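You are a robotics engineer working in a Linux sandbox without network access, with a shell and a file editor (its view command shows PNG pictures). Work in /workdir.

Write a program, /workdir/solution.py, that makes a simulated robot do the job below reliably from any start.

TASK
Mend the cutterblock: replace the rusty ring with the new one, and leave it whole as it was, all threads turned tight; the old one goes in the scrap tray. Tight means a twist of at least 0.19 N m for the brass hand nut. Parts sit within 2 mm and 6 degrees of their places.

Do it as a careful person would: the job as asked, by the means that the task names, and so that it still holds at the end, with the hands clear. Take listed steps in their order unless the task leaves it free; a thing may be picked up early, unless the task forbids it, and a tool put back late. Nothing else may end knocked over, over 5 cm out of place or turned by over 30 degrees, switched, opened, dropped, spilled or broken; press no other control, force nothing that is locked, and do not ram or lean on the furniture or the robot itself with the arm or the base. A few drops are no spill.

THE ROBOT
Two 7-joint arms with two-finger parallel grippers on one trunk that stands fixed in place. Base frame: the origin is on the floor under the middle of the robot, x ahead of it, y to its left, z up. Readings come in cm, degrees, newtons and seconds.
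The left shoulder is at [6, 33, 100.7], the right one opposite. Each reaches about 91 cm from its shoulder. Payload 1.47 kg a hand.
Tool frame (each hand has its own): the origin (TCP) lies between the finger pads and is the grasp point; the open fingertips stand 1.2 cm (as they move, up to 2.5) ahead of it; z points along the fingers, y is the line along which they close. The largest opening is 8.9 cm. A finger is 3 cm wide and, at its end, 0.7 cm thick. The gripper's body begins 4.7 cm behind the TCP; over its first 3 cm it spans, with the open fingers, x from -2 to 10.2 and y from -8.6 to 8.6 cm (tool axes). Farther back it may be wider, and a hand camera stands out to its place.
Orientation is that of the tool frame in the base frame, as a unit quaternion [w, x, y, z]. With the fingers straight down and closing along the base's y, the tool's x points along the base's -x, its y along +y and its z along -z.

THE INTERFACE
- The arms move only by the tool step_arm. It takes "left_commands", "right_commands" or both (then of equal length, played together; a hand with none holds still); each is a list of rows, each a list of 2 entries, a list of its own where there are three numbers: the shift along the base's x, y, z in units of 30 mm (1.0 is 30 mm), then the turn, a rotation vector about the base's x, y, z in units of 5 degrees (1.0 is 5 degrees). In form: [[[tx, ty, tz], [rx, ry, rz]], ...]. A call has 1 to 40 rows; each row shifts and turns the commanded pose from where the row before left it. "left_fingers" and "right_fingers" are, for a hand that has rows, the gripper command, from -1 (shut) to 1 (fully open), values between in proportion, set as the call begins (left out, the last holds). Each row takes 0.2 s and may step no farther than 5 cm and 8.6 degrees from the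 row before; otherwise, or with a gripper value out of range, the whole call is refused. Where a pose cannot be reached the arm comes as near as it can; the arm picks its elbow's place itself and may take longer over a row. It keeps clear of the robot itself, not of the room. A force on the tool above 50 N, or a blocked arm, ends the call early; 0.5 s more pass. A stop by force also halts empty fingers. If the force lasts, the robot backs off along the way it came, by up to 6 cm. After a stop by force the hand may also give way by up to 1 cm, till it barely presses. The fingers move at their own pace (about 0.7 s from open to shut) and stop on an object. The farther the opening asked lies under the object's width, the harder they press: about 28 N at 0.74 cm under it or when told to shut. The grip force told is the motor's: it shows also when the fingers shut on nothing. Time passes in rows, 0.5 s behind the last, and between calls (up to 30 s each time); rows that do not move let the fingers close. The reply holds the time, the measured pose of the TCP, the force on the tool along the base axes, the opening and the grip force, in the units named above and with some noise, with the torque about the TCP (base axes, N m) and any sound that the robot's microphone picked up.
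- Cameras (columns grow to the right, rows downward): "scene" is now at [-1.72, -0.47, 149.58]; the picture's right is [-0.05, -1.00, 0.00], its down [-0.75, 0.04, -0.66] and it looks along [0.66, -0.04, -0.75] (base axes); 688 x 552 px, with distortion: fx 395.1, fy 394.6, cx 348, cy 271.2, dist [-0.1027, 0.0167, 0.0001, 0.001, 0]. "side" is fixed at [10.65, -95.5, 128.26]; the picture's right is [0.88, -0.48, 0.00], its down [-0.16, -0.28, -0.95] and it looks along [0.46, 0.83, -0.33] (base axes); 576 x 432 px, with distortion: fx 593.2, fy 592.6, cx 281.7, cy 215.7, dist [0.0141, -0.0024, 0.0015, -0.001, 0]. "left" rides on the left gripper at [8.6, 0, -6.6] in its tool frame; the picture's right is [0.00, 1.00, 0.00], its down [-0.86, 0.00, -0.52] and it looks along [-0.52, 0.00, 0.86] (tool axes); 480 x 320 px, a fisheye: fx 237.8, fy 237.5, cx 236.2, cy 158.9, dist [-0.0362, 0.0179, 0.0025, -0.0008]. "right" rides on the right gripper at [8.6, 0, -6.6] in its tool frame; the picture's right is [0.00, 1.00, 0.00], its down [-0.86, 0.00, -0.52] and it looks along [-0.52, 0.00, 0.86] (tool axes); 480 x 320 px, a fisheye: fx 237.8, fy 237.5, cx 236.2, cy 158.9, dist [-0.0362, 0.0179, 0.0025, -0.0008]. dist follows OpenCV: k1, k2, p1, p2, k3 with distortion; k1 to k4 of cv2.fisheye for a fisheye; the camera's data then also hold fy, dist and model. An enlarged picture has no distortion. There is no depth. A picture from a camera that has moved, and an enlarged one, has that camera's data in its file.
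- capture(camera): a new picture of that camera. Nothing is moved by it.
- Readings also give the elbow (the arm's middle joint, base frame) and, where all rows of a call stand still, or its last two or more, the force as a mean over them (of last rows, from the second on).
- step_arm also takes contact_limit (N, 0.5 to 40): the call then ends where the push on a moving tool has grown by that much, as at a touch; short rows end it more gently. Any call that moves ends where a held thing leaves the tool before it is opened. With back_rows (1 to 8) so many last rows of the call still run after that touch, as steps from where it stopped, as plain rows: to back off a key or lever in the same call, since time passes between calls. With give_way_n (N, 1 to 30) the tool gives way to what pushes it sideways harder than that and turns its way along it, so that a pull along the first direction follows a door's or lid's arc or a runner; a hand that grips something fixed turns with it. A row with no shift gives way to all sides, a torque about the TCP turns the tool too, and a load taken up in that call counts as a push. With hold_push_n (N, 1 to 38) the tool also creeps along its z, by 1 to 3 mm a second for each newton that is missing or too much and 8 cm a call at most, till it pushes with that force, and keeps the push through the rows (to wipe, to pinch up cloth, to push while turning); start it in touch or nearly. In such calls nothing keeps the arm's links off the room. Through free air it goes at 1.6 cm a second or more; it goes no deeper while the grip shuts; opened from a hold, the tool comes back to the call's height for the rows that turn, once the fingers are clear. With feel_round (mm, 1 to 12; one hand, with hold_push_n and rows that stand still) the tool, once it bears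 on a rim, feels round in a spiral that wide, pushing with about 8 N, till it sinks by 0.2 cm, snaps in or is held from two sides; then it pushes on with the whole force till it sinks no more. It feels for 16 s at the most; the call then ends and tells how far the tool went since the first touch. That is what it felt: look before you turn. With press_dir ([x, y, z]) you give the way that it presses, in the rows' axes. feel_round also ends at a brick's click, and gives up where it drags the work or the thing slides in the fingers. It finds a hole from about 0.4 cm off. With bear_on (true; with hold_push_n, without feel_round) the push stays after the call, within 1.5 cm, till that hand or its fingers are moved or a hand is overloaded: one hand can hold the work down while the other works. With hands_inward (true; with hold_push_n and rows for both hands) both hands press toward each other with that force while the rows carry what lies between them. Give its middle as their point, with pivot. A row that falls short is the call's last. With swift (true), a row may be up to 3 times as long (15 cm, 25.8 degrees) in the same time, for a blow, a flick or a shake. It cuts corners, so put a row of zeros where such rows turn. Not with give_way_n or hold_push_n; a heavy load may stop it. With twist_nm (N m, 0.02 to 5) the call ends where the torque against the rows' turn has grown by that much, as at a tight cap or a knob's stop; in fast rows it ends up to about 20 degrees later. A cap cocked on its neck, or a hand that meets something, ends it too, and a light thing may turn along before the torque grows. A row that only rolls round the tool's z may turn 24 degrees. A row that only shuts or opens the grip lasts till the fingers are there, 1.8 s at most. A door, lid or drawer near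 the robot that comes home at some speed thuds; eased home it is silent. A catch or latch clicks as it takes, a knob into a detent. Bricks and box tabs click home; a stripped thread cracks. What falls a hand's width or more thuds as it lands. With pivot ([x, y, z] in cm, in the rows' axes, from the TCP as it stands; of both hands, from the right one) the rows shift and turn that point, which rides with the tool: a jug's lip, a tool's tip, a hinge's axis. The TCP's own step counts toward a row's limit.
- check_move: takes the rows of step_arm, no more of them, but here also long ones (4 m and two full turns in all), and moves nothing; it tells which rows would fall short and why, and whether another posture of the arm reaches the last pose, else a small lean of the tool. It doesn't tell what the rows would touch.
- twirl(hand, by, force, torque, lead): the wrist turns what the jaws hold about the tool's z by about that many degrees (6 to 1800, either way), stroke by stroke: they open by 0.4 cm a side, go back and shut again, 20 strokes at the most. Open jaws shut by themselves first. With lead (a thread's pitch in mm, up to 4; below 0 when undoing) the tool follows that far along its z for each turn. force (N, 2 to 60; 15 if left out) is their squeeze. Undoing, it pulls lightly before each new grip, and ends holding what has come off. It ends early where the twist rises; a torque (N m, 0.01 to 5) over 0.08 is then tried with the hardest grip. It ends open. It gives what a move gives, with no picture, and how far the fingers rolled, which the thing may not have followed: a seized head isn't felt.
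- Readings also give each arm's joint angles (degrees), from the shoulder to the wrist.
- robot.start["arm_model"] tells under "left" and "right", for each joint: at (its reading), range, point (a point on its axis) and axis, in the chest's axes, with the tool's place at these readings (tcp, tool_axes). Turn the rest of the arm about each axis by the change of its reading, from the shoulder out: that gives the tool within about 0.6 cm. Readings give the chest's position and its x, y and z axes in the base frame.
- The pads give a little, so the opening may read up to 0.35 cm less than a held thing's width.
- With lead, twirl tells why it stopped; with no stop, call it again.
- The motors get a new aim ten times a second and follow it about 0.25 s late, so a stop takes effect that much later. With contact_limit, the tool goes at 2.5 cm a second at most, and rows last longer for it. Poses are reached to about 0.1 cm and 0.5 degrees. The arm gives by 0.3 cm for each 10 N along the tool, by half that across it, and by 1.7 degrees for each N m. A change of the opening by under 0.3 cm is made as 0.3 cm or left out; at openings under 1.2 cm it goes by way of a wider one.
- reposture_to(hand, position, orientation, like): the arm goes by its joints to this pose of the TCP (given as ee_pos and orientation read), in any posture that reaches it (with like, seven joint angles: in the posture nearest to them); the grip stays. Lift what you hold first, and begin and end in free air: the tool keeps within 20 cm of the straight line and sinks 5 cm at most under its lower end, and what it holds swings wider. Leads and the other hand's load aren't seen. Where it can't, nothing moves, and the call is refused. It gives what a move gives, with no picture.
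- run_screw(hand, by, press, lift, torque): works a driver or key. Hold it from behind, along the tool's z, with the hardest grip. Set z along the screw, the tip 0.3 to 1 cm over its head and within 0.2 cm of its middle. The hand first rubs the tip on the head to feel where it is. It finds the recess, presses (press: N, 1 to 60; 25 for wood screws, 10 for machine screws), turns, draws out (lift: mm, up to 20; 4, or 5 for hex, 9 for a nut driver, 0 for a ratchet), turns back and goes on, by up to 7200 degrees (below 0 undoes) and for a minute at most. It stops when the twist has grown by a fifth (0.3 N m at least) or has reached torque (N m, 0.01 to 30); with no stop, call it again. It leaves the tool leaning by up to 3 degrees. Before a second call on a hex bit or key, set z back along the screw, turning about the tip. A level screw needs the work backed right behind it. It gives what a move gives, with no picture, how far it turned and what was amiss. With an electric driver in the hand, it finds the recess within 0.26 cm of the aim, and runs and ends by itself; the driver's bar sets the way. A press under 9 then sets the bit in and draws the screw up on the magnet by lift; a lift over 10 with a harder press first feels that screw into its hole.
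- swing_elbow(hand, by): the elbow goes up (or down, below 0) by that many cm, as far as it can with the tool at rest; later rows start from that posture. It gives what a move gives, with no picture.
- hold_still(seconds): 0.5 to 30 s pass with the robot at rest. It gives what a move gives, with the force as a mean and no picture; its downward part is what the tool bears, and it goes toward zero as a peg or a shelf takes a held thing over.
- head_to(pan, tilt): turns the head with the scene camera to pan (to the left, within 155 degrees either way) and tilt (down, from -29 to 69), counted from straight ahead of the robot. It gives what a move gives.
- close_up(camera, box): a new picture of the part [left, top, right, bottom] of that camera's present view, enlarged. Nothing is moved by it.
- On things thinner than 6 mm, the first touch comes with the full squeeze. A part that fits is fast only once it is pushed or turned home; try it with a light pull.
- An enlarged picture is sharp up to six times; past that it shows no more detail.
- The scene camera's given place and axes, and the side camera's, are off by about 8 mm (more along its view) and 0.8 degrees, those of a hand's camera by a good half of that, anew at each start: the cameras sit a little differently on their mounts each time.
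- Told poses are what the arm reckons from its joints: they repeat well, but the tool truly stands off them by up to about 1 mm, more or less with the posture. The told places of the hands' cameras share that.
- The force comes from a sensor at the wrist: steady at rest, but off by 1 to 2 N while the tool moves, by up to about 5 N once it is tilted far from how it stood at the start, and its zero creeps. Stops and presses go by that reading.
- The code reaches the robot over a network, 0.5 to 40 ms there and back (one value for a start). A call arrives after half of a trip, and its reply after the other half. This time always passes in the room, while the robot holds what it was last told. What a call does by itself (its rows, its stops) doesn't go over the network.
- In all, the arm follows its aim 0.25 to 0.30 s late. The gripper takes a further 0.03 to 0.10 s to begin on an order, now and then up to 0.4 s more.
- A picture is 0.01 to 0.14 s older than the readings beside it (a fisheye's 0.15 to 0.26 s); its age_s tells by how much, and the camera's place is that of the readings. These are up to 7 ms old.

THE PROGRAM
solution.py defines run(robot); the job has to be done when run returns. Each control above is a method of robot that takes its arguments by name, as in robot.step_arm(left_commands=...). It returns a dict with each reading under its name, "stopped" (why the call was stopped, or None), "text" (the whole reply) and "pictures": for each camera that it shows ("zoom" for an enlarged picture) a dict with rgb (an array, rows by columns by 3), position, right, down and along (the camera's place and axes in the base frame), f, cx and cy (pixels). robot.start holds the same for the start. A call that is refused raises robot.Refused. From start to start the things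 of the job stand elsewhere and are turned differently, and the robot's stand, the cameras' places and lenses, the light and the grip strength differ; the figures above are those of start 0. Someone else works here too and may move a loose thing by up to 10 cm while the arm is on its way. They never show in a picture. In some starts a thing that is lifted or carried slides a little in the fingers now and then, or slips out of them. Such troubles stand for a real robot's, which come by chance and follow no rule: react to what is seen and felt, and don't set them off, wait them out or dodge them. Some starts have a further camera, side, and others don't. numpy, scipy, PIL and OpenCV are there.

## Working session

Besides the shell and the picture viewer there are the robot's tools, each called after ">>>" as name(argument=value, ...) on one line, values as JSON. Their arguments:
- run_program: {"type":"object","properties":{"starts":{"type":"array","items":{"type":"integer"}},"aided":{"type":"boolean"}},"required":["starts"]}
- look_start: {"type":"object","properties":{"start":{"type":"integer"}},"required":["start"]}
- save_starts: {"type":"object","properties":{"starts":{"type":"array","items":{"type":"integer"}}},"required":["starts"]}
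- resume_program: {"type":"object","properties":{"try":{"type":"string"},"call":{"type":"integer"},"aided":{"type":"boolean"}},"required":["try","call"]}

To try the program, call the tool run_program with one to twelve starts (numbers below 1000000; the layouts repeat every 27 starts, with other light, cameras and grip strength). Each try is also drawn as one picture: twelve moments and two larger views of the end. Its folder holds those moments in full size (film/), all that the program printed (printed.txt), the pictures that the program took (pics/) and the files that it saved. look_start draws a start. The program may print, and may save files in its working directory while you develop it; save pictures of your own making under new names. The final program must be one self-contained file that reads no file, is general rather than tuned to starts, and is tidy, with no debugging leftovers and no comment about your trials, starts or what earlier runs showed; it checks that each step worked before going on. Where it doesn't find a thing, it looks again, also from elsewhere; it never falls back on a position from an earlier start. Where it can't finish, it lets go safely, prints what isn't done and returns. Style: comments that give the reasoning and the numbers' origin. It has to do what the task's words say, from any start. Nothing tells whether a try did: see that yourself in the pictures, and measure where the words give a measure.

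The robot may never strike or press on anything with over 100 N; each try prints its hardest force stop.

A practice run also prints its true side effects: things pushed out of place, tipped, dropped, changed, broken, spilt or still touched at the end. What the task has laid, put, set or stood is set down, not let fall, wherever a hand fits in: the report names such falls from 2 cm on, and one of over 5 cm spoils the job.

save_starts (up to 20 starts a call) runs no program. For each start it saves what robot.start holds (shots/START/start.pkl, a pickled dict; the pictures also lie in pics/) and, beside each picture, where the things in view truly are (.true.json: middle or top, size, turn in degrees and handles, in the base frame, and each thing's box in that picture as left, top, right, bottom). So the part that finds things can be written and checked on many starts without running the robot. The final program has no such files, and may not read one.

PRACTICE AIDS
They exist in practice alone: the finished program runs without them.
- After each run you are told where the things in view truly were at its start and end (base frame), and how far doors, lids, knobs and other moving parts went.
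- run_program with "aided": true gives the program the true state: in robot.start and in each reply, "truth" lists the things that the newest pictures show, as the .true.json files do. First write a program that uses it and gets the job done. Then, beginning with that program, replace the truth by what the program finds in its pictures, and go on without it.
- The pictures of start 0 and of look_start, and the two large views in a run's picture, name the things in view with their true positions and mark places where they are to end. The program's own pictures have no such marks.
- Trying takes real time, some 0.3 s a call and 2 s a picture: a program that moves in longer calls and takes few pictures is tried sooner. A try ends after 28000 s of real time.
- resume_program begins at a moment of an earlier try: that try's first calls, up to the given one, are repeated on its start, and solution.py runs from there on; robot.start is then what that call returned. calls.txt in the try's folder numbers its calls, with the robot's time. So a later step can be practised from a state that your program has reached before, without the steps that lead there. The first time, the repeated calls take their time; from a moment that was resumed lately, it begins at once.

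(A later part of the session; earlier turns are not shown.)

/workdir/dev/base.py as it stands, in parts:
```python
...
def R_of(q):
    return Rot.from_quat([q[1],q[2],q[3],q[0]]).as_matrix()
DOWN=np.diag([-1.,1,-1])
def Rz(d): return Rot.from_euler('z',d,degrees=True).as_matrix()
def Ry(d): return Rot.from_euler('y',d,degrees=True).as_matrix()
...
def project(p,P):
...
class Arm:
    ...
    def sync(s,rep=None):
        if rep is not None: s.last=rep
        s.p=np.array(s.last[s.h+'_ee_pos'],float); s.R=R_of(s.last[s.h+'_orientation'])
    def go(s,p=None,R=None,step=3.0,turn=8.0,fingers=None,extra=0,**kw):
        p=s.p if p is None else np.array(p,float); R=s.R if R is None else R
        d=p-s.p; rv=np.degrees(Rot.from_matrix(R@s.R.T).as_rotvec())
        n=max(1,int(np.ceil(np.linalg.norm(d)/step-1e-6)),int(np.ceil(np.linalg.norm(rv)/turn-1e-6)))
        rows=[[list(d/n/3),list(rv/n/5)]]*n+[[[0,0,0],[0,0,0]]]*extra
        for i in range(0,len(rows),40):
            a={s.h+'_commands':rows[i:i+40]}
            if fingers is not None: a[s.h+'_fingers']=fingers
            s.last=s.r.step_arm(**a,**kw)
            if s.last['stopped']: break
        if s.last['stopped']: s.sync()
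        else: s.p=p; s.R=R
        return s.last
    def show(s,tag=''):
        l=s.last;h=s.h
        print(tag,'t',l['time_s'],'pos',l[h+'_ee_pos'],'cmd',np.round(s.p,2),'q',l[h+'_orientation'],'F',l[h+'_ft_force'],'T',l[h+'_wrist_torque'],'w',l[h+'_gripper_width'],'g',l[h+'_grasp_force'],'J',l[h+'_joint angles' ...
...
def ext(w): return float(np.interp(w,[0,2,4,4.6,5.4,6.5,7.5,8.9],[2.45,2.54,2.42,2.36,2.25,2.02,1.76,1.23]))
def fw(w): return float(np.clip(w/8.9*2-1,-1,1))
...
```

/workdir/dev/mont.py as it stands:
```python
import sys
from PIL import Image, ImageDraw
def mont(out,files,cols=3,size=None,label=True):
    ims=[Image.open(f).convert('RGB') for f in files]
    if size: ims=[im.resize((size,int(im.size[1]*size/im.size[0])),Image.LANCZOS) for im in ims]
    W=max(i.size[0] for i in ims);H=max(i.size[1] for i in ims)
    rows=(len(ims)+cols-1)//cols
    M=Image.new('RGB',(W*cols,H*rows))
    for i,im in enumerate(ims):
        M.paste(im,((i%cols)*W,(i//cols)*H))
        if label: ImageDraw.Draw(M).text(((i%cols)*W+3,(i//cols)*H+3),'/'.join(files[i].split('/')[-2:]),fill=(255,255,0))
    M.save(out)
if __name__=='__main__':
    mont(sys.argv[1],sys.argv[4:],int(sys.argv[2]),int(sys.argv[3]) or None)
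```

```bash
cd /workdir/runs/007*; cat printed.txt | cut -c1-300; tail -3 calls.txt; python3 ../../dev/mont.py ../../pics/m.png 5 400 a_*.png h_*.png t_*.png s_*.png
```

```text
grip t 229.0 pos [69.53, 17.01, 91.1] cmd [69.5 17.  91.1] q [0.0, 0.705, 0.709, 0.0] F [0.2, 0.0, 0.0] T [0.0, 0.02, 0.0] w 4.12 g 28.1 J [23.2, 41.1, -14.3, 68.6, 9.8, 71.4, 99.5] stop None
nut up t 230.5 pos [69.47, 17.0, 93.34] cmd [69.5 17.  93.5] q [0.0, 0.705, 0.709, 0.0] F [-0.1, 0.0, -1.4] T [0.0, -0.02, 0.01] w 4.12 g 27.8 J [23.0, 40.6, -14.3, 65.7, 9.6, 74.8, 99.8] stop None
rolled t 232.8 pos [69.51, 17.0, 93.38] cmd [69.5 17.  93.5] q [0.0, 0.71, -0.705, -0.001] F [0.3, 0.0, -1.2] T [-0.01, 0.04, 0.0] w 4.12 g 27.7 J [4.2, 41.0, 16.3, 65.3, -11.0, 75.2, -70.0] stop None
park t 238.8 pos [58.03, 40.02, 76.72] cmd [58.03 40.02 76.72] q [0.001, 0.71, -0.705, -0.001] F [0.2, -0.1, -0.2] T [0.02, 0.04, -0.01] w 4.12 g 28.4 J [-17.6, 28.1, 10.3, 115.5, -8.1, 37.2, -91.7] stop stopped in row 7 (left hand): the force on the tool changed by as much as was asked; the command
open t 239.7 pos [58.03, 40.02, 76.72] cmd [58.03 40.02 76.72] q [0.001, 0.71, -0.705, -0.001] F [0.2, 0.1, 0.1] T [-0.01, 0.02, 0.0] w 5.29 g 0.0 J [-17.6, 28.1, 10.3, 115.5, -8.1, 37.2, -91.7] stop None
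at bearing t 245.4 pos [69.45, 16.99, 88.35] cmd [69.5  17.   88.41] q [0.001, -0.421, 0.907, 0.0] F [0.2, 0.0, 0.0] T [0.0, 0.01, 0.0] w 5.88 g 0.1 J [0.2, 43.0, 21.4, 71.5, -15.6, 68.2, -108.0] stop None
grip bearing t 246.9 pos [69.45, 16.91, 88.41] cmd [69.5  17.   88.41] q [0.001, -0.422, 0.907, 0.0] F [-0.2, 0.3, 0.0] T [-0.02, -0.03, 0.0] w 4.65 g 27.8 J [0.3, 43.0, 21.4, 71.4, -15.6, 68.2, -107.9] stop None
lifted bearing t 248.2 pos [69.5, 16.99, 92.0] cmd [69.5  17.   92.01] q [0.0, -0.422, 0.907, -0.001] F [0.3, 0.3, -1.2] T [-0.04, 0.03, 0.01] w 4.65 g 28.2 J [0.6, 41.8, 21.8, 67.4, -15.0, 73.3, -108.5] stop None
park t 254.8 pos [56.98, 30.0, 76.58] cmd [56.98 30.   76.58] q [0.001, -0.421, 0.907, 0.0] F [0.3, 0.0, -0.2] T [0.01, -0.02, 0.01] w 4.65 g 27.9 J [-15.0, 27.0, 18.7, 119.0, -14.3, 36.0, -116.8] stop stopped in row 7 (left hand): the force on the tool changed by as much as was asked; the commanded
open t 255.7 pos [56.97, 30.0, 76.58] cmd [56.98 30.   76.58] q [0.001, -0.421, 0.907, 0.0] F [0.0, -0.1, -0.3] T [0.02, 0.0, 0.0] w 5.77 g 0.0 J [-15.0, 27.0, 18.7, 119.0, -14.3, 36.0, -116.8] stop None
at collar t 260.7 pos [69.5, 17.02, 87.27] cmd [69.5  17.   87.17] q [0.0, -0.423, 0.906, 0.0] F [0.2, 0.2, 0.4] T [-0.02, 0.03, 0.01] w 6.16 g 0.0 J [-0.4, 43.9, 22.3, 72.1, -16.6, 67.0, -107.3] stop None
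grip collar t 262.3 pos [69.46, 16.99, 87.26] cmd [69.5  17.   87.17] q [0.0, -0.423, 0.906, 0.0] F [-0.3, 0.4, -0.2] T [-0.04, 0.0, 0.0] w 4.87 g 28.0 J [-0.4, 43.9, 22.3, 72.1, -16.6, 67.1, -107.3] stop None
lifted collar t 263.9 pos [69.53, 16.94, 92.06] cmd [69.5  17.   91.97] q [0.0, -0.423, 0.906, -0.001] F [0.0, 0.2, -1.6] T [-0.03, 0.0, 0.01] w 4.87 g 27.7 J [0.1, 42.1, 22.8, 67.1, -15.7, 73.6, -108.1] stop None
park t 268.9 pos [67.02, 34.95, 76.65] cmd [67.02 34.95 76.65] q [0.0, -0.422, 0.906, 0.0] F [0.2, 0.2, -0.2] T [-0.02, 0.04, 0.0] w 4.87 g 27.9 J [-16.8, 43.0, 18.4, 91.8, -16.8, 48.0, -121.7] stop stopped in row 6 (left hand): the force on the tool changed by as much as was asked; the commanded po
open t 269.9 pos [67.02, 34.95, 76.64] cmd [67.02 34.95 76.65] q [0.0, -0.422, 0.906, 0.0] F [0.1, 0.1, -0.3] T [-0.01, 0.01, 0.0] w 6.08 g 0.1 J [-16.8, 43.0, 18.4, 91.8, -16.8, 48.0, -121.7] stop None
at top t 277.3 pos [69.45, 17.02, 85.71] cmd [69.5 17.  85.7] q [0.0, -0.422, 0.906, 0.0] F [0.1, 0.4, -0.1] T [-0.06, 0.0, 0.0] w 6.69 g 0.0 J [-0.6, 44.8, 22.3, 73.3, -17.1, 65.2, -106.9] stop None
grip top t 278.7 pos [69.45, 17.01, 85.71] cmd [69.5 17.  85.7] q [0.0, -0.422, 0.906, 0.001] F [0.6, 0.1, 0.1] T [-0.03, 0.06, -0.01] w 5.71 g 27.4 J [-0.5, 44.8, 22.3, 73.2, -17.1, 65.3, -106.9] stop None
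lifted top t 280.6 pos [69.39, 16.88, 91.93] cmd [69.5 17.  91.9] q [0.0, -0.422, 0.906, 0.001] F [0.1, 0.4, -2.5] T [-0.06, 0.02, 0.0] w 5.71 g 27.5 J [-0.1, 42.0, 23.1, 67.5, -15.9, 73.5, -107.9] stop None
park t 284.9 pos [54.91, 19.95, 77.04] cmd [54.91 19.95 77.04] q [-0.001, -0.422, 0.906, 0.0] F [0.2, 0.1, -2.3] T [-0.02, 0.01, 0.0] w 5.68 g 28.0 J [-7.3, 26.5, 22.6, 119.7, -16.6, 36.9, -103.4] stop stopped in row 2 (left hand): the force on the tool changed by as much as was asked; the commanded
open t 285.8 pos [55.03, 19.95, 77.04] cmd [54.91 19.95 77.04] q [-0.001, -0.422, 0.906, 0.0] F [-0.1, 0.1, -0.2] T [-0.01, -0.02, 0.0] w 6.69 g 0.2 J [-7.3, 26.7, 22.6, 119.4, -16.6, 36.9, -103.4] stop None
at rusty t 292.7 pos [69.63, 17.1, 84.33] cmd [69.5 17.  84.3] q [0.003, -0.261, 0.965, -0.003] F [0.1, 0.1, -0.4] T [-0.01, 0.0, -0.01] w 6.69 g 0.0 J [-2.8, 46.2, 25.2, 74.2, -19.9, 63.4, -125.4] stop None
grip rusty t 294.9 pos [69.55, 17.07, 84.3] cmd [69.5 17.  84.3] q [0.002, -0.261, 0.965, -0.003] F [-0.4, 1.3, 0.0] T [-0.03, 0.01, 0.0] w 5.71 g 27.7 J [-2.8, 46.2, 25.2, 74.4, -19.9, 63.4, -125.4] stop None
lifted rusty t 297.0 pos [69.59, 16.98, 91.9] cmd [69.5 17.  91.9] q [0.002, -0.26, 0.965, -0.003] F [0.1, 0.1, -2.3] T [-0.02, 0.0, 0.01] w 5.71 g 27.5 J [-2.2, 42.6, 26.4, 67.6, -18.1, 73.3, -126.7] stop None
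park t 302.2 pos [64.12, -6.83, 78.64] cmd [64.12 -6.83 78.64] q [0.001, -0.522, 0.853, 0.002] F [-1.0, -0.2, 0.5] T [0.02, 0.11, 0.04] w 5.68 g 27.6 J [26.2, 63.8, 18.1, 50.1, -17.7, 68.5, -75.9] stop stopped in row 4 (left hand): the force on the tool changed by as much as was asked; the commanded
open t 303.1 pos [64.13, -6.62, 78.71] cmd [64.12 -6.83 78.64] q [0.002, -0.523, 0.853, -0.001] F [0.3, 0.5, 0.7] T [-0.06, 0.03, 0.0] w 6.69 g 0.1 J [25.6, 62.7, 18.2, 52.2, -17.7, 67.2, -75.8] stop None
   TRUE [('ring', [60.5, 2.2, 74.9], 75.0, 0), ('ring', [55.0, 20.0, 74.9], 28.0, 0), ('top collar', [67.1, 35.0, 74.6], 50.0, 0), ('guide bearing', [57.1, 30.1, 74.7], -89.0, 0), ('brass hand nut', [58.0, 39.9, 74.8], 89.0, 0), ('rusty ring', [64.0, -7.0, 76.5], 37.0, 29)]
new grip t 314.8 pos [60.51, 2.36, 76.44] cmd [60.5  2.2 76.5] q [-0.001, 0.738, -0.675, 0.002] F [0.5, -0.3, -0.2] T [0.01, 0.01, 0.0] w 5.71 g 27.8 J [17.7, 45.1, 14.9, 87.6, -14.1, 48.9, -47.2] stop None
over t 318.4 pos [69.45, 17.15, 91.97] cmd [69.5 17.  92. ] q [-0.002, -0.259, 0.966, -0.004] F [0.1, 0.0, -2.3] T [0.0, 0.02, 0.0] w 5.71 g 27.6 J [-2.0, 42.4, 25.6, 67.6, -17.2, 73.6, -127.5] stop None
   TRUE [('ring', [69.3, 17.0, 90.4], 10.0, 0), ('ring', [55.0, 20.0, 74.9], 28.0, 0), ('top collar', [67.1, 35.0, 74.6], 50.0, 0), ('guide bearing', [57.1, 30.1, 74.7], -89.0, 0), ('brass hand nut', [58.0, 39.9, 74.8], 89.0, 0), ('rusty ring', [64.0, -7.0, 76.5], 37.0, 29)]
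108 318.4 s close_up
109 318.6 s close_up
110 318.8 s capture
```

View /workdir/pics/m.png

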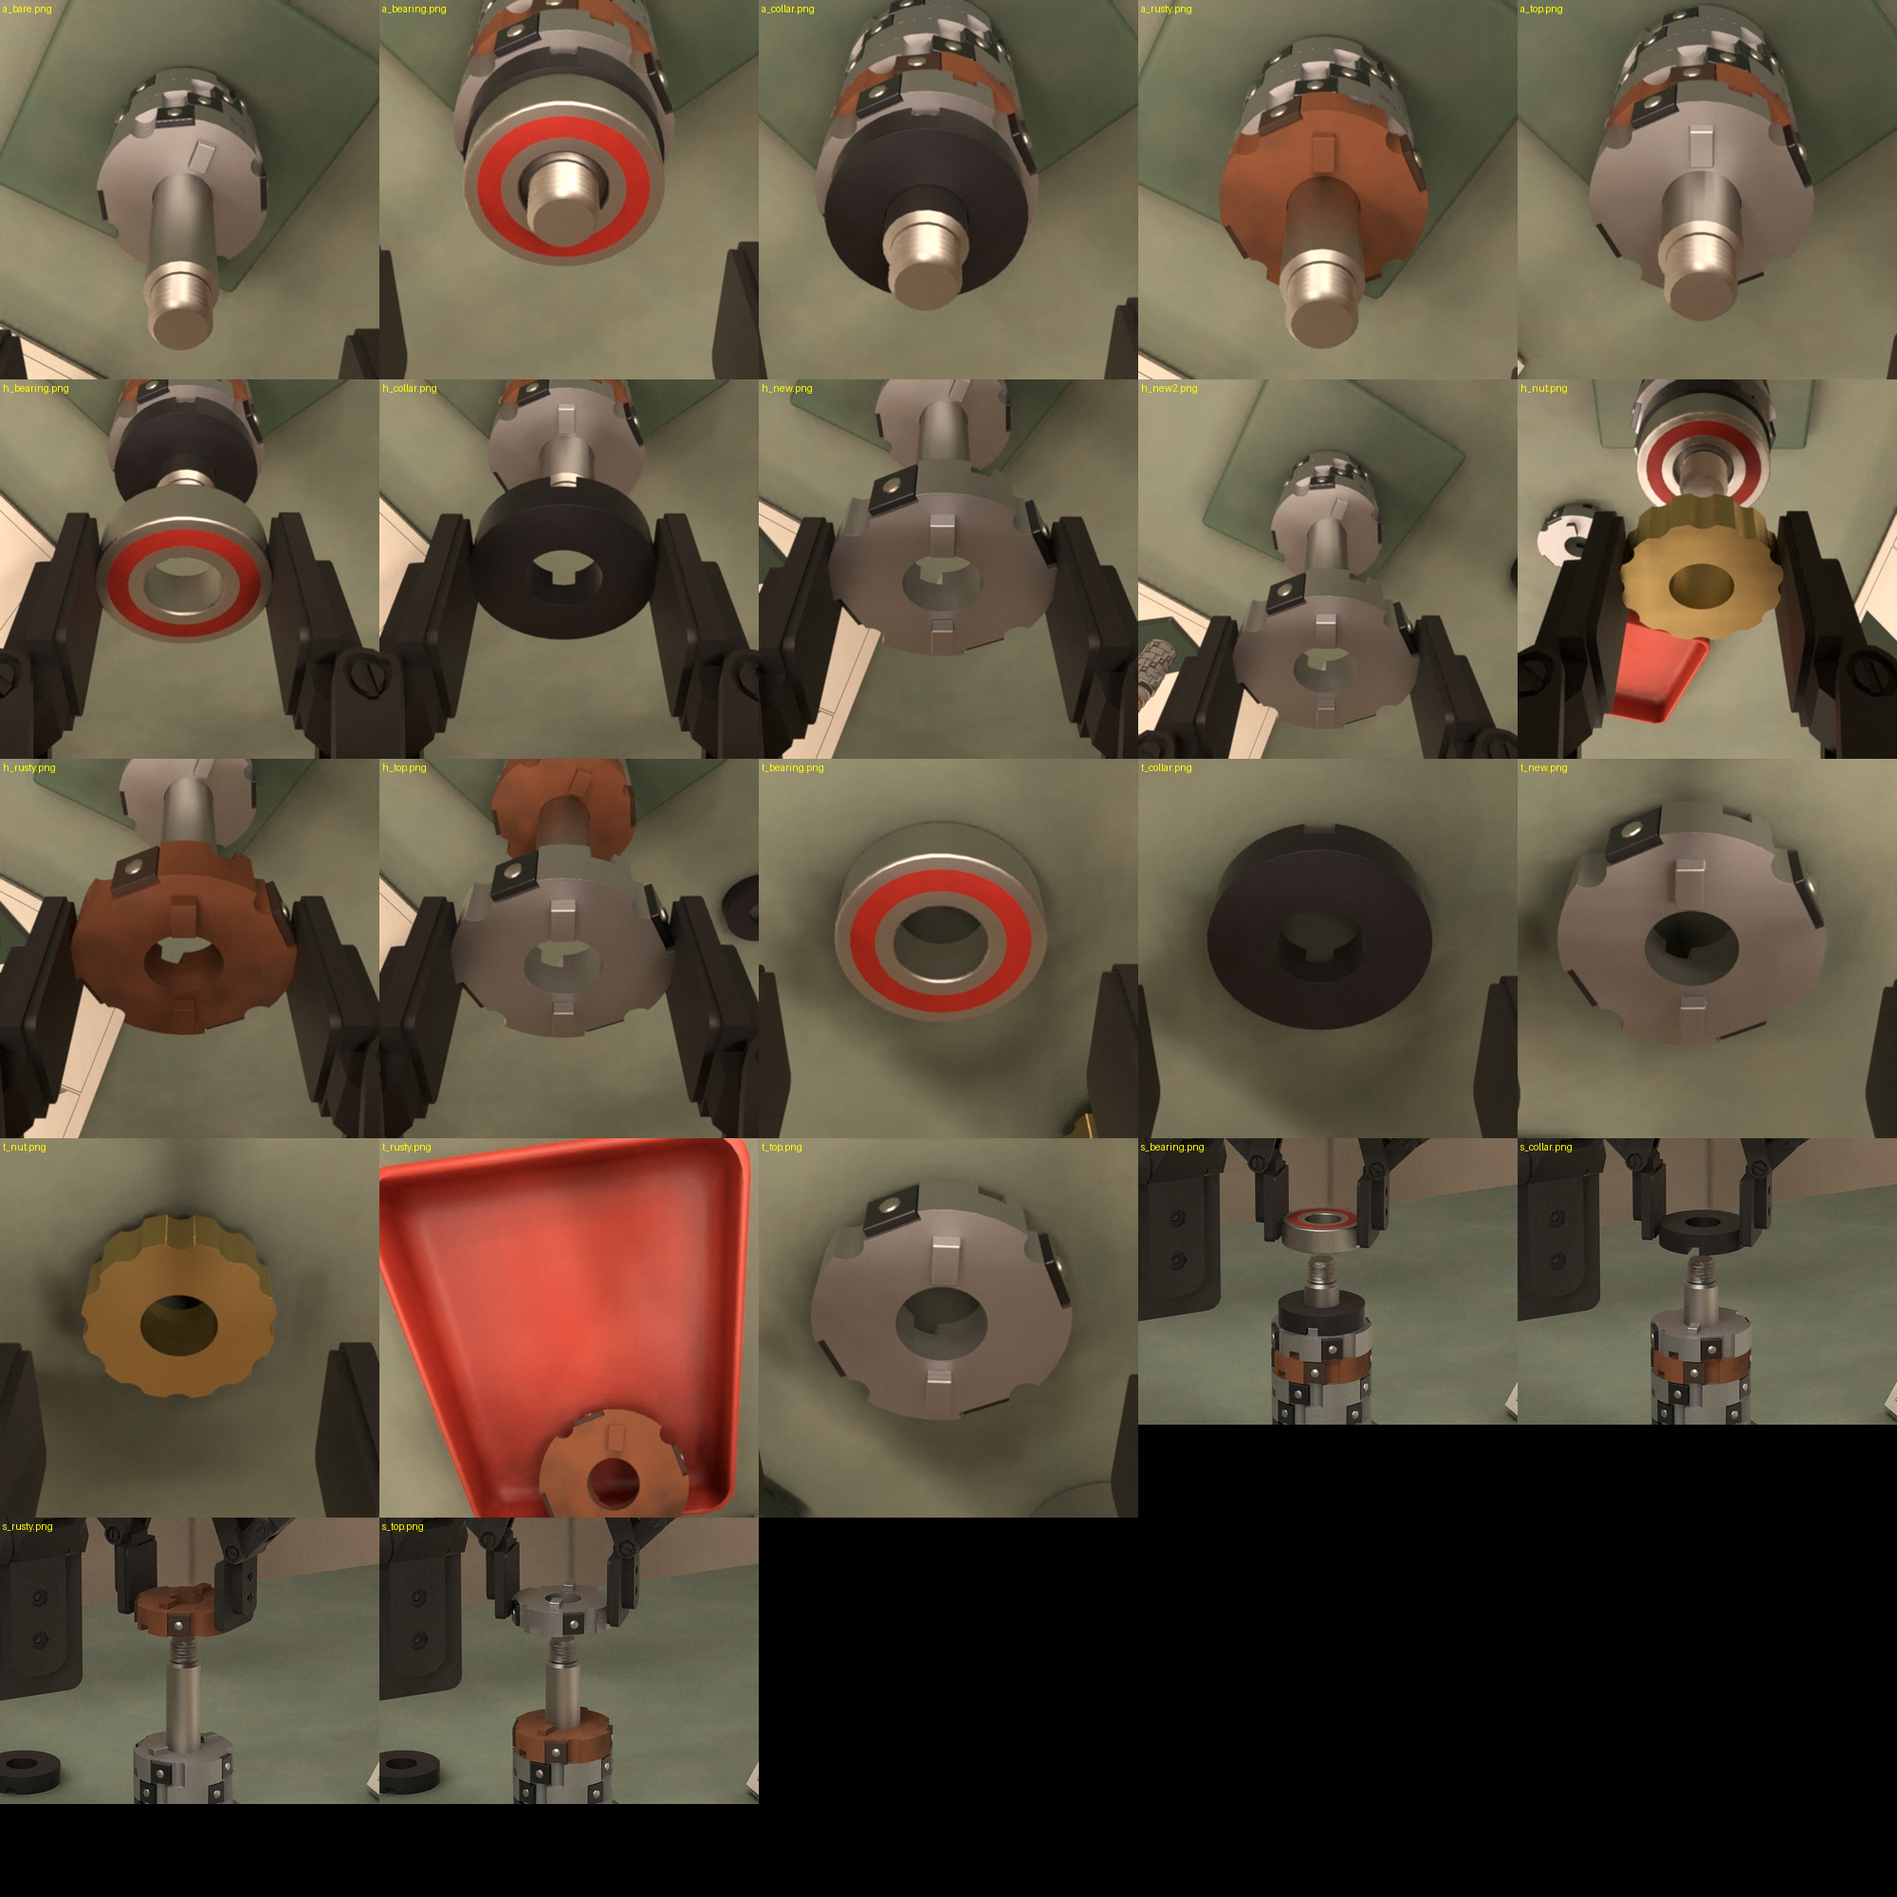

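```bash
cd /workdir; cat dev/base.py > solution.py; cat >> solution.py <<'EOF'
def run(robot):
    L=Arm(robot,'left'); Q=Arm(robot,'right')
    Q.go([30,-38,109],step=4.9)
    L.go([55,20,93],Rz(60)@DOWN,step=4.9); L.show()
    def chk(A,p,R,v=False):
        d=np.array(p)-A.p; rv=np.degrees(Rot.from_matrix(R@A.R.T).as_rotvec())
        r=robot.check_move(**{A.h+'_commands':[[list(d/3),list(rv/5)]]})
        if v: print({k:x for k,x in r.items() if k!='text'})
        return r['text'].replace('\n',' | ')
    print(chk(L,[63,-11.3,77],Rz(69)@DOWN,True))
    print(chk(L,[60,0,77],Rz(69)@DOWN,True))
    for z in (77,93):
      for az in (-35,):
        u=np.array([np.cos(np.radians(az)),np.sin(np.radians(az)),0])
        for d in (68,69,70,71,72,73):
            print(z,az,d,chk(L,np.array([6,33,z])+u*d,Rz(60)@DOWN))
    for az in (-20,-40):
      u=np.array([np.cos(np.radians(az)),np.sin(np.radians(az)),0])
      for tilt in (20,35):
        for d in (76,79,82,85):
            print('tilt',tilt,az,d,chk(L,np.array([6,33,77])+u*d,Rz(az)@Ry(-tilt)@DOWN))
    for yaw in (0,-15,-30,-45):
        print('yaw',yaw,chk(L,[62,10,85],Rz(yaw)@DOWN))
    for z in (90,93,96,99):
        print('far stack',z,chk(L,[74.5,22,z],Rz(50)@DOWN))
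EOF
```

```text
(no output)
```

>>> run_program(starts=[0])

```text
start 0: the program ran to its end; ended at 6 s after 40 calls; force stops 0; side effects: none; picture: runs/008_start0/film.png
truly, at the start (base frame, cm): ring middle [69.5, 17.0, 77.1], turned -70.0 degrees; ring middle [69.5, 17.0, 78.5], turned -50.0 degrees; ring middle [69.5, 17.0, 79.9], turned -30.0 degrees; ring middle [69.5, 17.0, 81.3], turned -10.0 degrees; ring middle [60.5, 2.2, 74.9], turned 75.0 degrees; ring middle [69.5, 17.0, 84.1], turned 30.0 degrees; top collar middle [69.5, 17.0, 85.2], turned 50.0 degrees; guide bearing middle [69.5, 17.0, 86.5], turned -90.0 degrees; brass hand nut middle [69.5, 17.0, 88.1], turned -90.0 degrees; rusty ring middle [69.5, 17.0, 82.7], turned 10.0 degrees; scrap tray top [63.0, -11.3, 74.4], turned -111.0 degrees; scrap tray middle [63.0, -11.3, 75.2], turned -111.0 degrees
truly, at the end (base frame, cm): ring middle [69.5, 17.0, 77.1], turned -70.0 degrees; ring middle [69.5, 17.0, 78.5], turned -50.0 degrees; ring middle [69.5, 17.0, 79.9], turned -30.0 degrees; ring middle [69.5, 17.0, 81.3], turned -10.0 degrees; ring middle [60.5, 2.2, 74.9], turned 75.0 degrees; ring middle [69.5, 17.0, 84.1], turned 30.0 degrees; top collar middle [69.5, 17.0, 85.2], turned 50.0 degrees; guide bearing middle [69.5, 17.0, 86.5], turned -90.0 degrees; brass hand nut middle [69.5, 17.0, 88.1], turned -90.0 degrees; rusty ring middle [69.5, 17.0, 82.7], turned 10.0 degrees; scrap tray top [63.0, -11.3, 74.4], turned -111.0 degrees; setting stand middle [69.5, 17.0, 81.2], turned -90.0 degrees; scrap tray middle [63.0, -11.3, 75.2], turned -111.0 degrees; leaflet middle [92.5, 0.8, 87.3], turned -98.0 degrees; grooved post middle [58.5, -55.5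, 82.3], turned -90.0 degrees
 70 every row is in reach
93 -35 71 left hand would fall short: row 1 (row 1: the arm is stretched; short by 1.0 cm and 0.0 degrees; no clear posture reaches the last pose from here; it does with the tool turned by [-8.0, -13.0, 0.0] degrees about the base axes)
93 -35 72 left hand would fall short: row 1 (row 1: the arm is stretched; short by 2.2 cm and 0.0 degrees; no clear posture reaches the last pose from here; it does with the tool turned by [-8.0, -13.0, 0.0] degrees about the base axes)
93 -35 73 left hand would fall short: row 1 (row 1: the arm is stretched; short by 3.4 cm and 0.0 degrees; no clear posture reaches the last pose from here; it does with the tool turned by [-15.0, -26.0, 0.0] degrees about the base axes)
tilt 20 -20 76 every row is in reach
tilt 20 -20 79 every row is in reach
tilt 20 -20 82 left hand would fall short: row 1 (row 1: joint 7 at its end (1 is at the shoulder); short by 2.1 cm and 5.0 degrees; no clear posture reaches the last pose from here; it does with the tool turned by [-10.0, -28.0, 0.0] degrees about the base axes)
tilt 20 -20 85 left hand would fall short: row 1 (row 1: the arm is stretched; short by 6.2 cm and 13.0 degrees; no clear posture reaches the last pose from here)
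tilt 35 -20 76 every row is in reach
tilt 35 -20 79 every row is in reach
tilt 35 -20 82 every row is in reach
tilt 35 -20 85 every row is in reach
tilt 20 -40 76 every row is in reach
tilt 20 -40 79 every row is in reach
tilt 20 -40 82 left hand would fall short: row 1 (row 1: joint 7 at its end (1 is at the shoulder); short by 2.3 cm and 5.0 degrees; no clear posture reaches the last pose from here; it does with the tool turned by [-19.0, -23.0, 0.0] degrees about the base axes)
tilt 20 -40 85 left hand would fall short: row 1 (row 1: the arm is stretched; short by 6.5 cm and 13.0 degrees; no clear posture reaches the last pose from here)
tilt 35 -40 76 every row is in reach
tilt 35 -40 79 every row is in reach
tilt 35 -40 82 every row is in reach
tilt 35 -40 85 every row is in reach
yaw 0 every row is in reach
yaw -15 every row is in reach
yaw -30 every row is in reach
yaw -45 every row is in reach
far stack 90 every row is in reach
far stack 93 every row is in reach
far stack 96 every row is in reach
far stack 99 left hand would fall short: row 1 (row 1: the arm is stretched; short by 1.1 cm and 1.0 degrees; no clear posture reaches the last pose from here; it does with the tool turned by [-10.0, -11.0, 0.0] degrees about the base axes)
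```

```bash
cd /workdir/runs/008*; cat printed.txt | cut -c1-420
```

```text
 t 4.9 pos [55.02, 20.04, 93.01] cmd [55. 20. 93.] q [0.001, -0.499, 0.867, 0.002] F [0.0, 0.1, -0.2] T [-0.02, 0.0, 0.0] w 8.88 g 0.1 J [56.5, 12.4, -44.4, 111.9, 9.8, 59.5, -112.4] stop None
{'stopped': None, 'every row is in reach': '', 'pictures': {}}
every row is in reach
{'stopped': None, 'every row is in reach': '', 'pictures': {}}
every row is in reach
77 -35 68 every row is in reach
77 -35 69 every row is in reach
77 -35 70 every row is in reach
77 -35 71 every row is in reach
77 -35 72 every row is in reach
77 -35 73 left hand would fall short: row 1 (row 1: the arm is stretched; short by 0.7 cm and 0.0 degrees; no clear posture reaches the last pose from here; it does with the tool turned by [-8.0, -13.0, 0.0] degrees about the base axes)
93 -35 68 every row is in reach
93 -35 69 every row is in reach
93 -35 70 every row is in reach
93 -35 71 left hand would fall short: row 1 (row 1: the arm is stretched; short by 1.0 cm and 0.0 degrees; no clear posture reaches the last pose from here; it does with the tool turned by [-8.0, -13.0, 0.0] degrees about the base axes)
93 -35 72 left hand would fall short: row 1 (row 1: the arm is stretched; short by 2.2 cm and 0.0 degrees; no clear posture reaches the last pose from here; it does with the tool turned by [-8.0, -13.0, 0.0] degrees about the base axes)
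93 -35 73 left hand would fall short: row 1 (row 1: the arm is stretched; short by 3.4 cm and 0.0 degrees; no clear posture reaches the last pose from here; it does with the tool turned by [-15.0, -26.0, 0.0] degrees about the base axes)
tilt 20 -20 76 every row is in reach
tilt 20 -20 79 every row is in reach
tilt 20 -20 82 left hand would fall short: row 1 (row 1: joint 7 at its end (1 is at the shoulder); short by 2.1 cm and 5.0 degrees; no clear posture reaches the last pose from here; it does with the tool turned by [-10.0, -28.0, 0.0] degrees about the base axes)
tilt 20 -20 85 left hand would fall short: row 1 (row 1: the arm is stretched; short by 6.2 cm and 13.0 degrees; no clear posture reaches the last pose from here)
tilt 35 -20 76 every row is in reach
tilt 35 -20 79 every row is in reach
tilt 35 -20 82 every row is in reach
tilt 35 -20 85 every row is in reach
tilt 20 -40 76 every row is in reach
tilt 20 -40 79 every row is in reach
tilt 20 -40 82 left hand would fall short: row 1 (row 1: joint 7 at its end (1 is at the shoulder); short by 2.3 cm and 5.0 degrees; no clear posture reaches the last pose from here; it does with the tool turned by [-19.0, -23.0, 0.0] degrees about the base axes)
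tilt 20 -40 85 left hand would fall short: row 1 (row 1: the arm is stretched; short by 6.5 cm and 13.0 degrees; no clear posture reaches the last pose from here)
tilt 35 -40 76 every row is in reach
tilt 35 -40 79 every row is in reach
tilt 35 -40 82 every row is in reach
tilt 35 -40 85 every row is in reach
yaw 0 every row is in reach
yaw -15 every row is in reach
yaw -30 every row is in reach
yaw -45 every row is in reach
far stack 90 every row is in reach
far stack 93 every row is in reach
far stack 96 every row is in reach
far stack 99 left hand would fall short: row 1 (row 1: the arm is stretched; short by 1.1 cm and 1.0 degrees; no clear posture reaches the last pose from here; it does with the tool turned by [-10.0, -11.0, 0.0] degrees about the base axes)
```

```bash
cd /workdir; cat > dev/rect.py <<'EOF'
import sys; sys.path.insert(0,'/workdir/dev')
from base import *
def rect(p,c,z,half=3.5,s=100,yaw=0):
    n=int(2*half*s); g=(np.arange(n)+.5)/s-half
    X,Y=np.meshgrid(g,-g); P=np.stack([X.ravel(),Y.ravel(),0*X.ravel()],1)@Rz(yaw).T+[c[0],c[1],z]
    uv=project(p,P).astype(np.float32).reshape(n,n,2)
    return cv2.remap(p['rgb'],uv[...,0],uv[...,1],cv2.INTER_CUBIC)
if __name__=='__main__':
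    ims=[]
    for f,c,z,yaw in [('t_new',(60.5,2.2),75.4,95),('t_nut',(58,39.95),75.7,0),('t_bearing',(57.1,30.1),75.4,0),('t_collar',(67.1,35),75.2,50)]:
        p=pickle.load(open(f'runs/007_start0/{f}.pkl','rb'))
        im=rect(p,c,z,yaw=yaw); im=np.clip(im*1.6,0,255).astype(np.uint8)
        for k in range(-3,4):
            cv2.line(im,(350+100*k,0),(350+100*k,700),(0,255,255),1); cv2.line(im,(0,350+100*k),(700,350+100*k),(0,255,255),1)
        ims.append(im)
        R=R_of(p['tool'][1]); print(R.T@(p['position']-p['tool'][0]),R.T@p['along'],p['f'],p['cx'],p['cy'])
    Image.fromarray(np.vstack([np.hstack(ims[:2]),np.hstack(ims[2:])])).save('pics/m.png')
EOF
python3 dev/rect.py
```

```text
[ 8.56424749  0.02166478 -6.56658935] [-5.18480673e-01  4.14124615e-04  8.55085476e-01] 881.6 233.2 133.2
[ 8.53993303  0.04895379 -6.57997321] [-5.18723736e-01  3.17217196e-04  8.55009494e-01] 880.6 239.8 126.7
[ 8.56625455  0.07196351 -6.58852064] [-0.51759945  0.00216255  0.85569938] 879.8 238.6 123.6
[ 8.57377848  0.08259881 -6.59      ] [-0.51734337  0.00167605  0.8558    ] 882.4 236.9 135.6
```

View /workdir/pics/m.png

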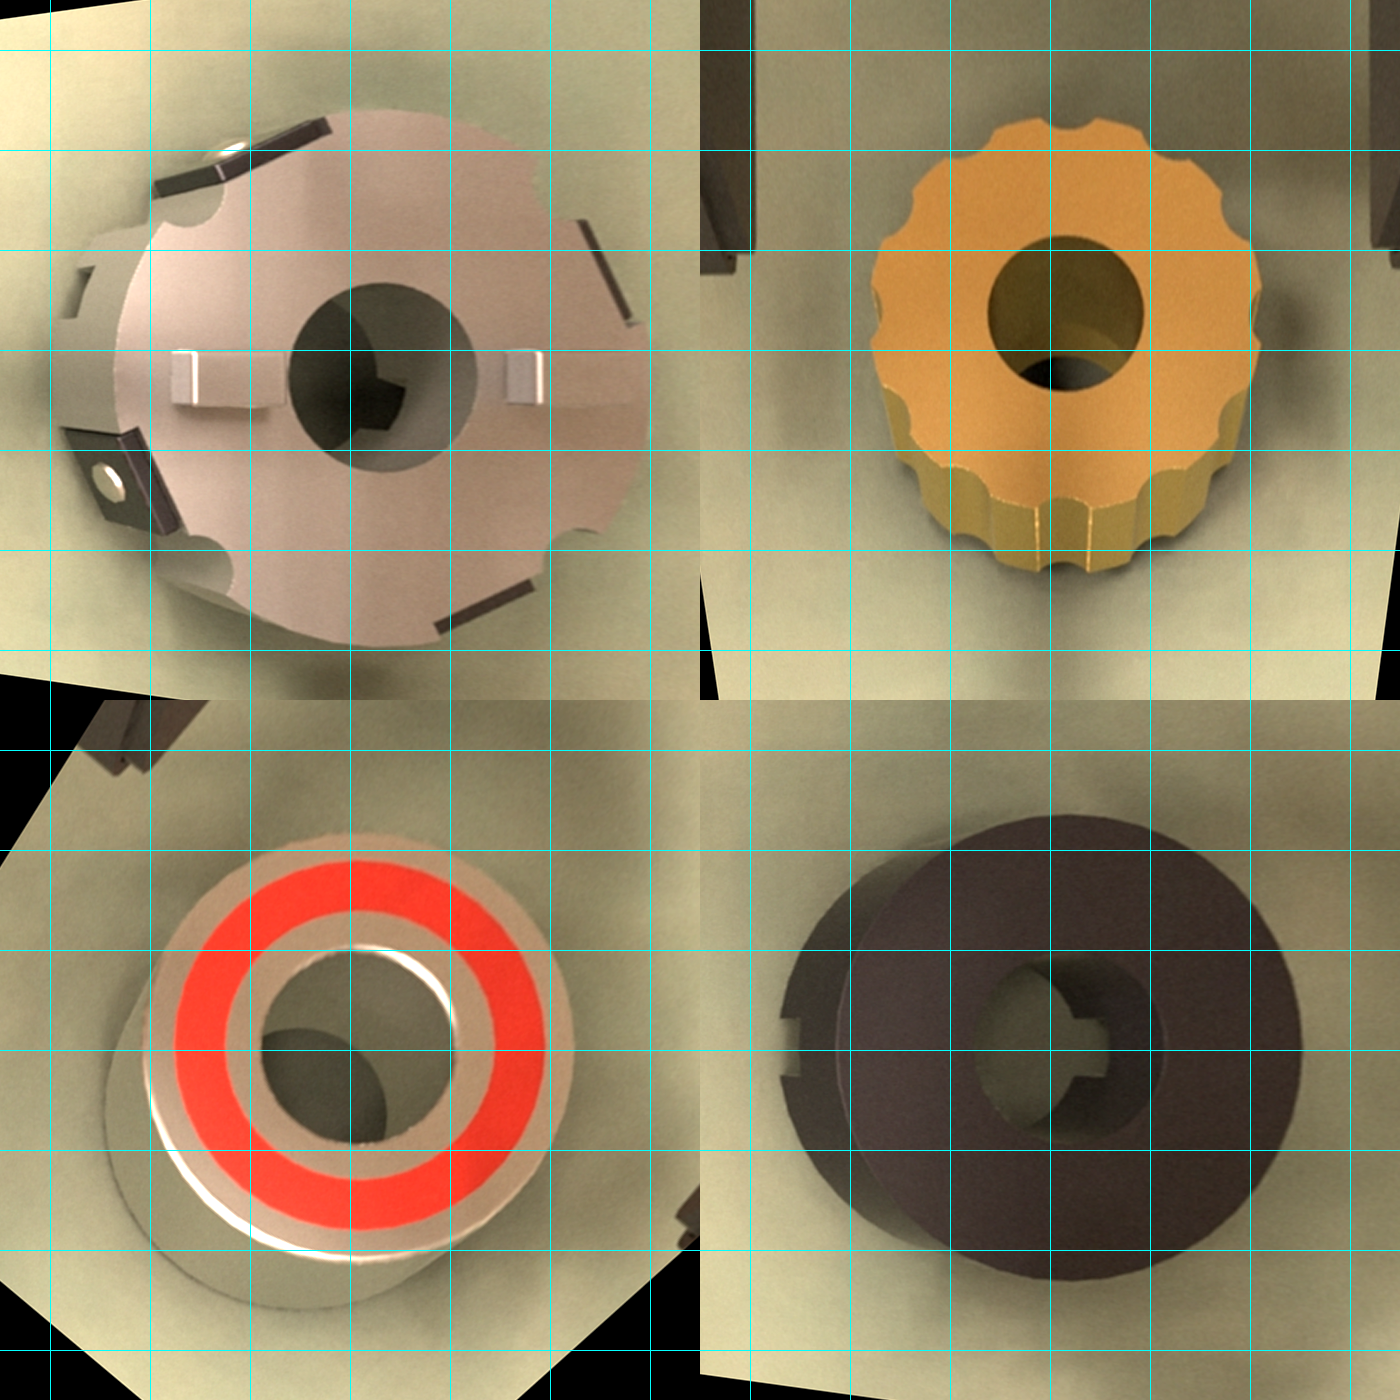

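```bash
cd /workdir; cat dev/base.py > solution.py; cat >> solution.py <<'EOF'
AX=np.array([69.5,17.])
def run(robot):
    L=Arm(robot,'left')
    def O(y): return Rz(y)@DOWN
    def at(xy,z): return [xy[0],xy[1],z]
    L.R=O(30); L.p=np.array(at(AX,92.))
    def T(n): 
        p=robot.capture(camera='left')
        print('   TRUE',[(t['name'],t['centre'],t['yaw'],t['tilt']) for t in p.get('truth',[]) if 'centre' in t and n in t['name'] and t['centre'][2]>82])
    def show(tag):
        l=L.last; R=R_of(l['left_orientation']); yaw=np.degrees(np.arctan2(-R[1,0],-R[0,0]))
        print(tag,'t',l['time_s'],l['left_ee_pos'],'yaw %.1f tilt %.2f'%(yaw,np.degrees(np.arccos(-R[2,2]))),'F',l['left_ft_force'],'T',l['left_wrist_torque'],'w',l['left_gripper_width'],'|',(l['stopped'] or '')[:90],'|',l['text'].split('head pan')[1].split('\n',1)[1:] )
    def roll(d,dz=0,per=24,**kw):
        n=int(np.ceil(abs(d)/per-1e-6)); 
        L.last=robot.step_arm(left_commands=[[[0,0,dz/n/3],[0,0,d/n/5]]]*n,**kw)
        if L.last['stopped']: L.sync()
        else: L.R=Rz(d)@L.R; L.p=L.p+[0,0,dz]
    # new ring, 2 mm off, plain guarded descent
    for z in (90.0,88.5,85.2,84.2):
        L.go(at(AX,z),step=0.3,contact_limit=8); show('new %.1f'%z)
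        if L.last['stopped']: T('ring'); L.go(at(AX+[.15,-.1],z),step=0.3,contact_limit=8); show('again')
    T('ring')
    L.go(fingers=fw(7)); show('open'); L.go(at(AX,93),step=4.9); T('ring')
    spots={'nut':(58,39.95),'bearing':(57.1,30.1),'collar':(67.1,35),'top':(55,20)}
    def fetch(name,w,gy,py,off=(0,0)):
        L.go(at(spots[name],93),O(gy),step=4.9,turn=8.5,fingers=fw(w+1.3)); L.go(at(spots[name],74.25+ext(w)),step=4.9,extra=1); L.go(fingers=-1); show('grip '+name)
        L.go(at(L.p,92),step=4.9); L.go(at(AX+off,92),O(py),step=4.9,turn=8.5); show('over')
    # top ring, 3 degrees off, give way
    fetch('top',5.7,48,53,np.array([.1,.1])); T('ring')
    L.go(at(L.p,86.5),step=0.5,give_way_n=2,contact_limit=8); L.sync(); show('top down')
    L.go(at(L.p,85.5),step=0.1,contact_limit=6); show('top seat'); T('ring')
    roll(-8,per=1,hold_push_n=6,twist_nm=0.2); L.sync(); show('wiggle'); T('ring')
    L.go(fingers=fw(7)); show('open'); L.go(at(AX,93),O(50),step=4.9); T('ring')
    # collar, 25 degrees off
    fetch('collar',4.9,50,75); T('collar')
    L.go(at(AX,88),step=0.5,contact_limit=8); show('collar down')
    L.go(at(AX,87.0),step=0.1,contact_limit=6); show('collar seat'); T('collar')
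    roll(-45,per=3,hold_push_n=6,twist_nm=0.2); L.sync(); show('wiggle'); T('collar')
    L.go(fingers=fw(6.2)); show('open'); L.go(at(AX,93),O(50),step=4.9); T('collar')
    fetch('bearing',4.6,50,50)
    L.go(at(AX,88.9),step=0.5,contact_limit=8); show('bearing down')
    L.go(at(AX,88.2),step=0.1,contact_limit=6); show('bearing seat')
    L.go(fingers=fw(6)); L.go(at(AX,93),step=4.9); T('bearing')
    fetch('nut',4.1,90,90); roll(220); show('wound'); T('nut')
EOF
```

```text
(no output)
```

>>> resume_program(try="007_start0", call=110, aided=true)

```text
start 0: the program ran to its end; ended at 413 s after 55 calls; force stops 5, the hardest at 80 N; side effects: sh stand was pushed out of place; sh nut is still touched; picture: runs/009_start0/film.png
truly, at the start (base frame, cm): ring middle [69.5, 17.0, 77.1], turned -70.0 degrees; ring middle [69.5, 17.0, 78.5], turned -50.0 degrees; ring middle [69.5, 17.0, 79.9], turned -30.0 degrees; ring middle [69.5, 17.0, 81.3], turned -10.0 degrees; ring middle [60.5, 2.2, 74.9], turned 75.0 degrees; ring middle [69.5, 17.0, 84.1], turned 30.0 degrees; top collar middle [69.5, 17.0, 85.2], turned 50.0 degrees; guide bearing middle [69.5, 17.0, 86.5], turned -90.0 degrees; brass hand nut middle [69.5, 17.0, 88.1], turned -90.0 degrees; rusty ring middle [69.5, 17.0, 82.7], turned 10.0 degrees; scrap tray top [63.0, -11.3, 74.4], turned -111.0 degrees; scrap tray middle [63.0, -11.3, 75.2], turned -111.0 degrees
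truly, at the end (base frame, cm): ring middle [70.4, 11.6, 77.1], turned -86.0 degrees; ring middle [70.4, 11.5, 78.5], turned -67.0 degrees; ring middle [70.4, 11.5, 79.9], turned -47.0 degrees; ring middle [70.4, 11.5, 81.3], turned -28.0 degrees; ring middle [60.5, 2.2, 74.9], turned 75.0 degrees; ring middle [70.4, 11.6, 84.1], turned 13.0 degrees; top collar middle [70.4, 11.6, 85.2], turned 32.0 degrees; guide bearing middle [65.6, 25.7, 74.7], turned -59.0 degrees; brass hand nut middle [69.7, 16.8, 90.2], turned -51.0 degrees; rusty ring middle [70.3, 11.5, 82.7], turned -8.0 degrees; scrap tray top [63.0, -11.3, 74.4], turned -111.0 degrees; setting stand middle [70.4, 11.6, 81.2], turned -105.0 degrees; leaflet middle [92.5, 0.8, 87.3], turned -98.0 degrees; scrap tray middle [63.0, -11.3, 75.2], turned -111.0 degrees; grooved post middle [58.5, -55.5, 82.3], turned -90.0 degrees; grooved post middle [58.5, -60.5, 82.3], turned 0.0 degrees
0), ('rusty ring', [70.3, 11.5, 82.7], -3.0, 0)]
grip collar t 373.3 [67.16, 34.94, 76.58] yaw 49.7 tilt 0.00 F [0.1, 0.1, 0.1] T [-0.02, 0.0, -0.01] w 0.0 |  | ['stops so far: 6, the hardest at 80 N']
over t 376.2 [69.54, 16.9, 92.07] yaw 74.8 tilt 0.34 F [0.3, -0.2, -0.2] T [0.02, 0.02, 0.0] w 0.0 |  | ['stops so far: 6, the hardest at 80 N']
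   TRUE [('top collar', [70.4, 11.5, 85.2], 38.0, 0)]
collar down t 378.4 [69.51, 16.98, 88.0] yaw 75.0 tilt 0.16 F [0.0, 0.2, 0.0] T [-0.02, 0.0, 0.01] w 0.0 |  | ['stops so far: 6, the hardest at 80 N']
collar seat t 380.9 [69.51, 16.99, 87.04] yaw 75.0 tilt 0.16 F [0.0, 0.0, 0.0] T [0.0, -0.01, 0.01] w 0.0 |  | ['stops so far: 6, the hardest at 80 N']
   TRUE [('top collar', [70.4, 11.5, 85.2], 38.0, 0)]
wiggle t 384.1 [69.57, 16.97, 83.57] yaw 39.5 tilt 1.04 F [-2.2, 1.2, 0.9] T [-0.14, -0.1, -0.08] w 0.0 | stopped in row 14 (left hand): the torque grew by the amount asked; the commanded pose is  | ['stops so far: 6, the hardest at 80 N\nstopped in row 14 (left hand): the torque grew by the amount asked; the commanded pose is now the measured one']
   TRUE [('top collar', [70.4, 11.5, 85.2], 38.0, 0)]
open t 385.3 [69.69, 18.13, 83.36] yaw 40.6 tilt 0.23 F [-1.6, 11.4, -1.6] T [-0.02, 0.0, 0.11] w 5.99 |  | ['stops so far: 6, the hardest at 80 N']
   TRUE [('top collar', [70.4, 11.6, 85.2], 32.0, 0)]
grip bearing t 392.5 [57.26, 30.11, 76.73] yaw 50.2 tilt 0.47 F [0.0, 0.1, -0.2] T [-0.01, -0.02, 0.0] w 0.0 |  | ['stops so far: 6, the hardest at 80 N']
over t 395.1 [69.62, 17.11, 92.11] yaw 50.4 tilt 0.70 F [0.2, 0.4, 0.0] T [-0.04, 0.0, -0.01] w 0.0 |  | ['stops so far: 6, the hardest at 80 N']
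bearing down t 397.1 [69.64, 16.99, 88.98] yaw 50.3 tilt 0.58 F [-0.1, 0.0, -0.1] T [0.0, -0.03, 0.0] w 0.0 |  | ['stops so far: 6, the hardest at 80 N']
bearing seat t 399.0 [69.63, 17.01, 88.35] yaw 50.3 tilt 0.47 F [0.0, 0.1, 0.0] T [-0.01, -0.01, 0.0] w 0.0 |  | ['stops so far: 6, the hardest at 80 N']
   TRUE []
grip nut t 407.2 [58.11, 39.96, 76.82] yaw 90.2 tilt 0.36 F [-0.2, 0.1, -0.3] T [-0.02, -0.05, 0.0] w 4.12 |  | ['stops so far: 6, the hardest at 80 N']
over t 410.4 [69.66, 16.98, 92.11] yaw 90.2 tilt 0.47 F [-0.8, -0.1, -1.7] T [0.02, -0.12, 0.01] w 4.12 |  | ['stops so far: 6, the hardest at 80 N']
wound t 413.0 [69.68, 16.95, 92.16] yaw -50.1 tilt 0.65 F [-0.2, 0.3, -1.0] T [-0.05, -0.04, 0.0] w 4.12 |  | ['stops so far: 6, the hardest at 80 N']
   TRUE [('brass hand nut', [69.7, 16.8, 90.2], -51.0, 0)]
```

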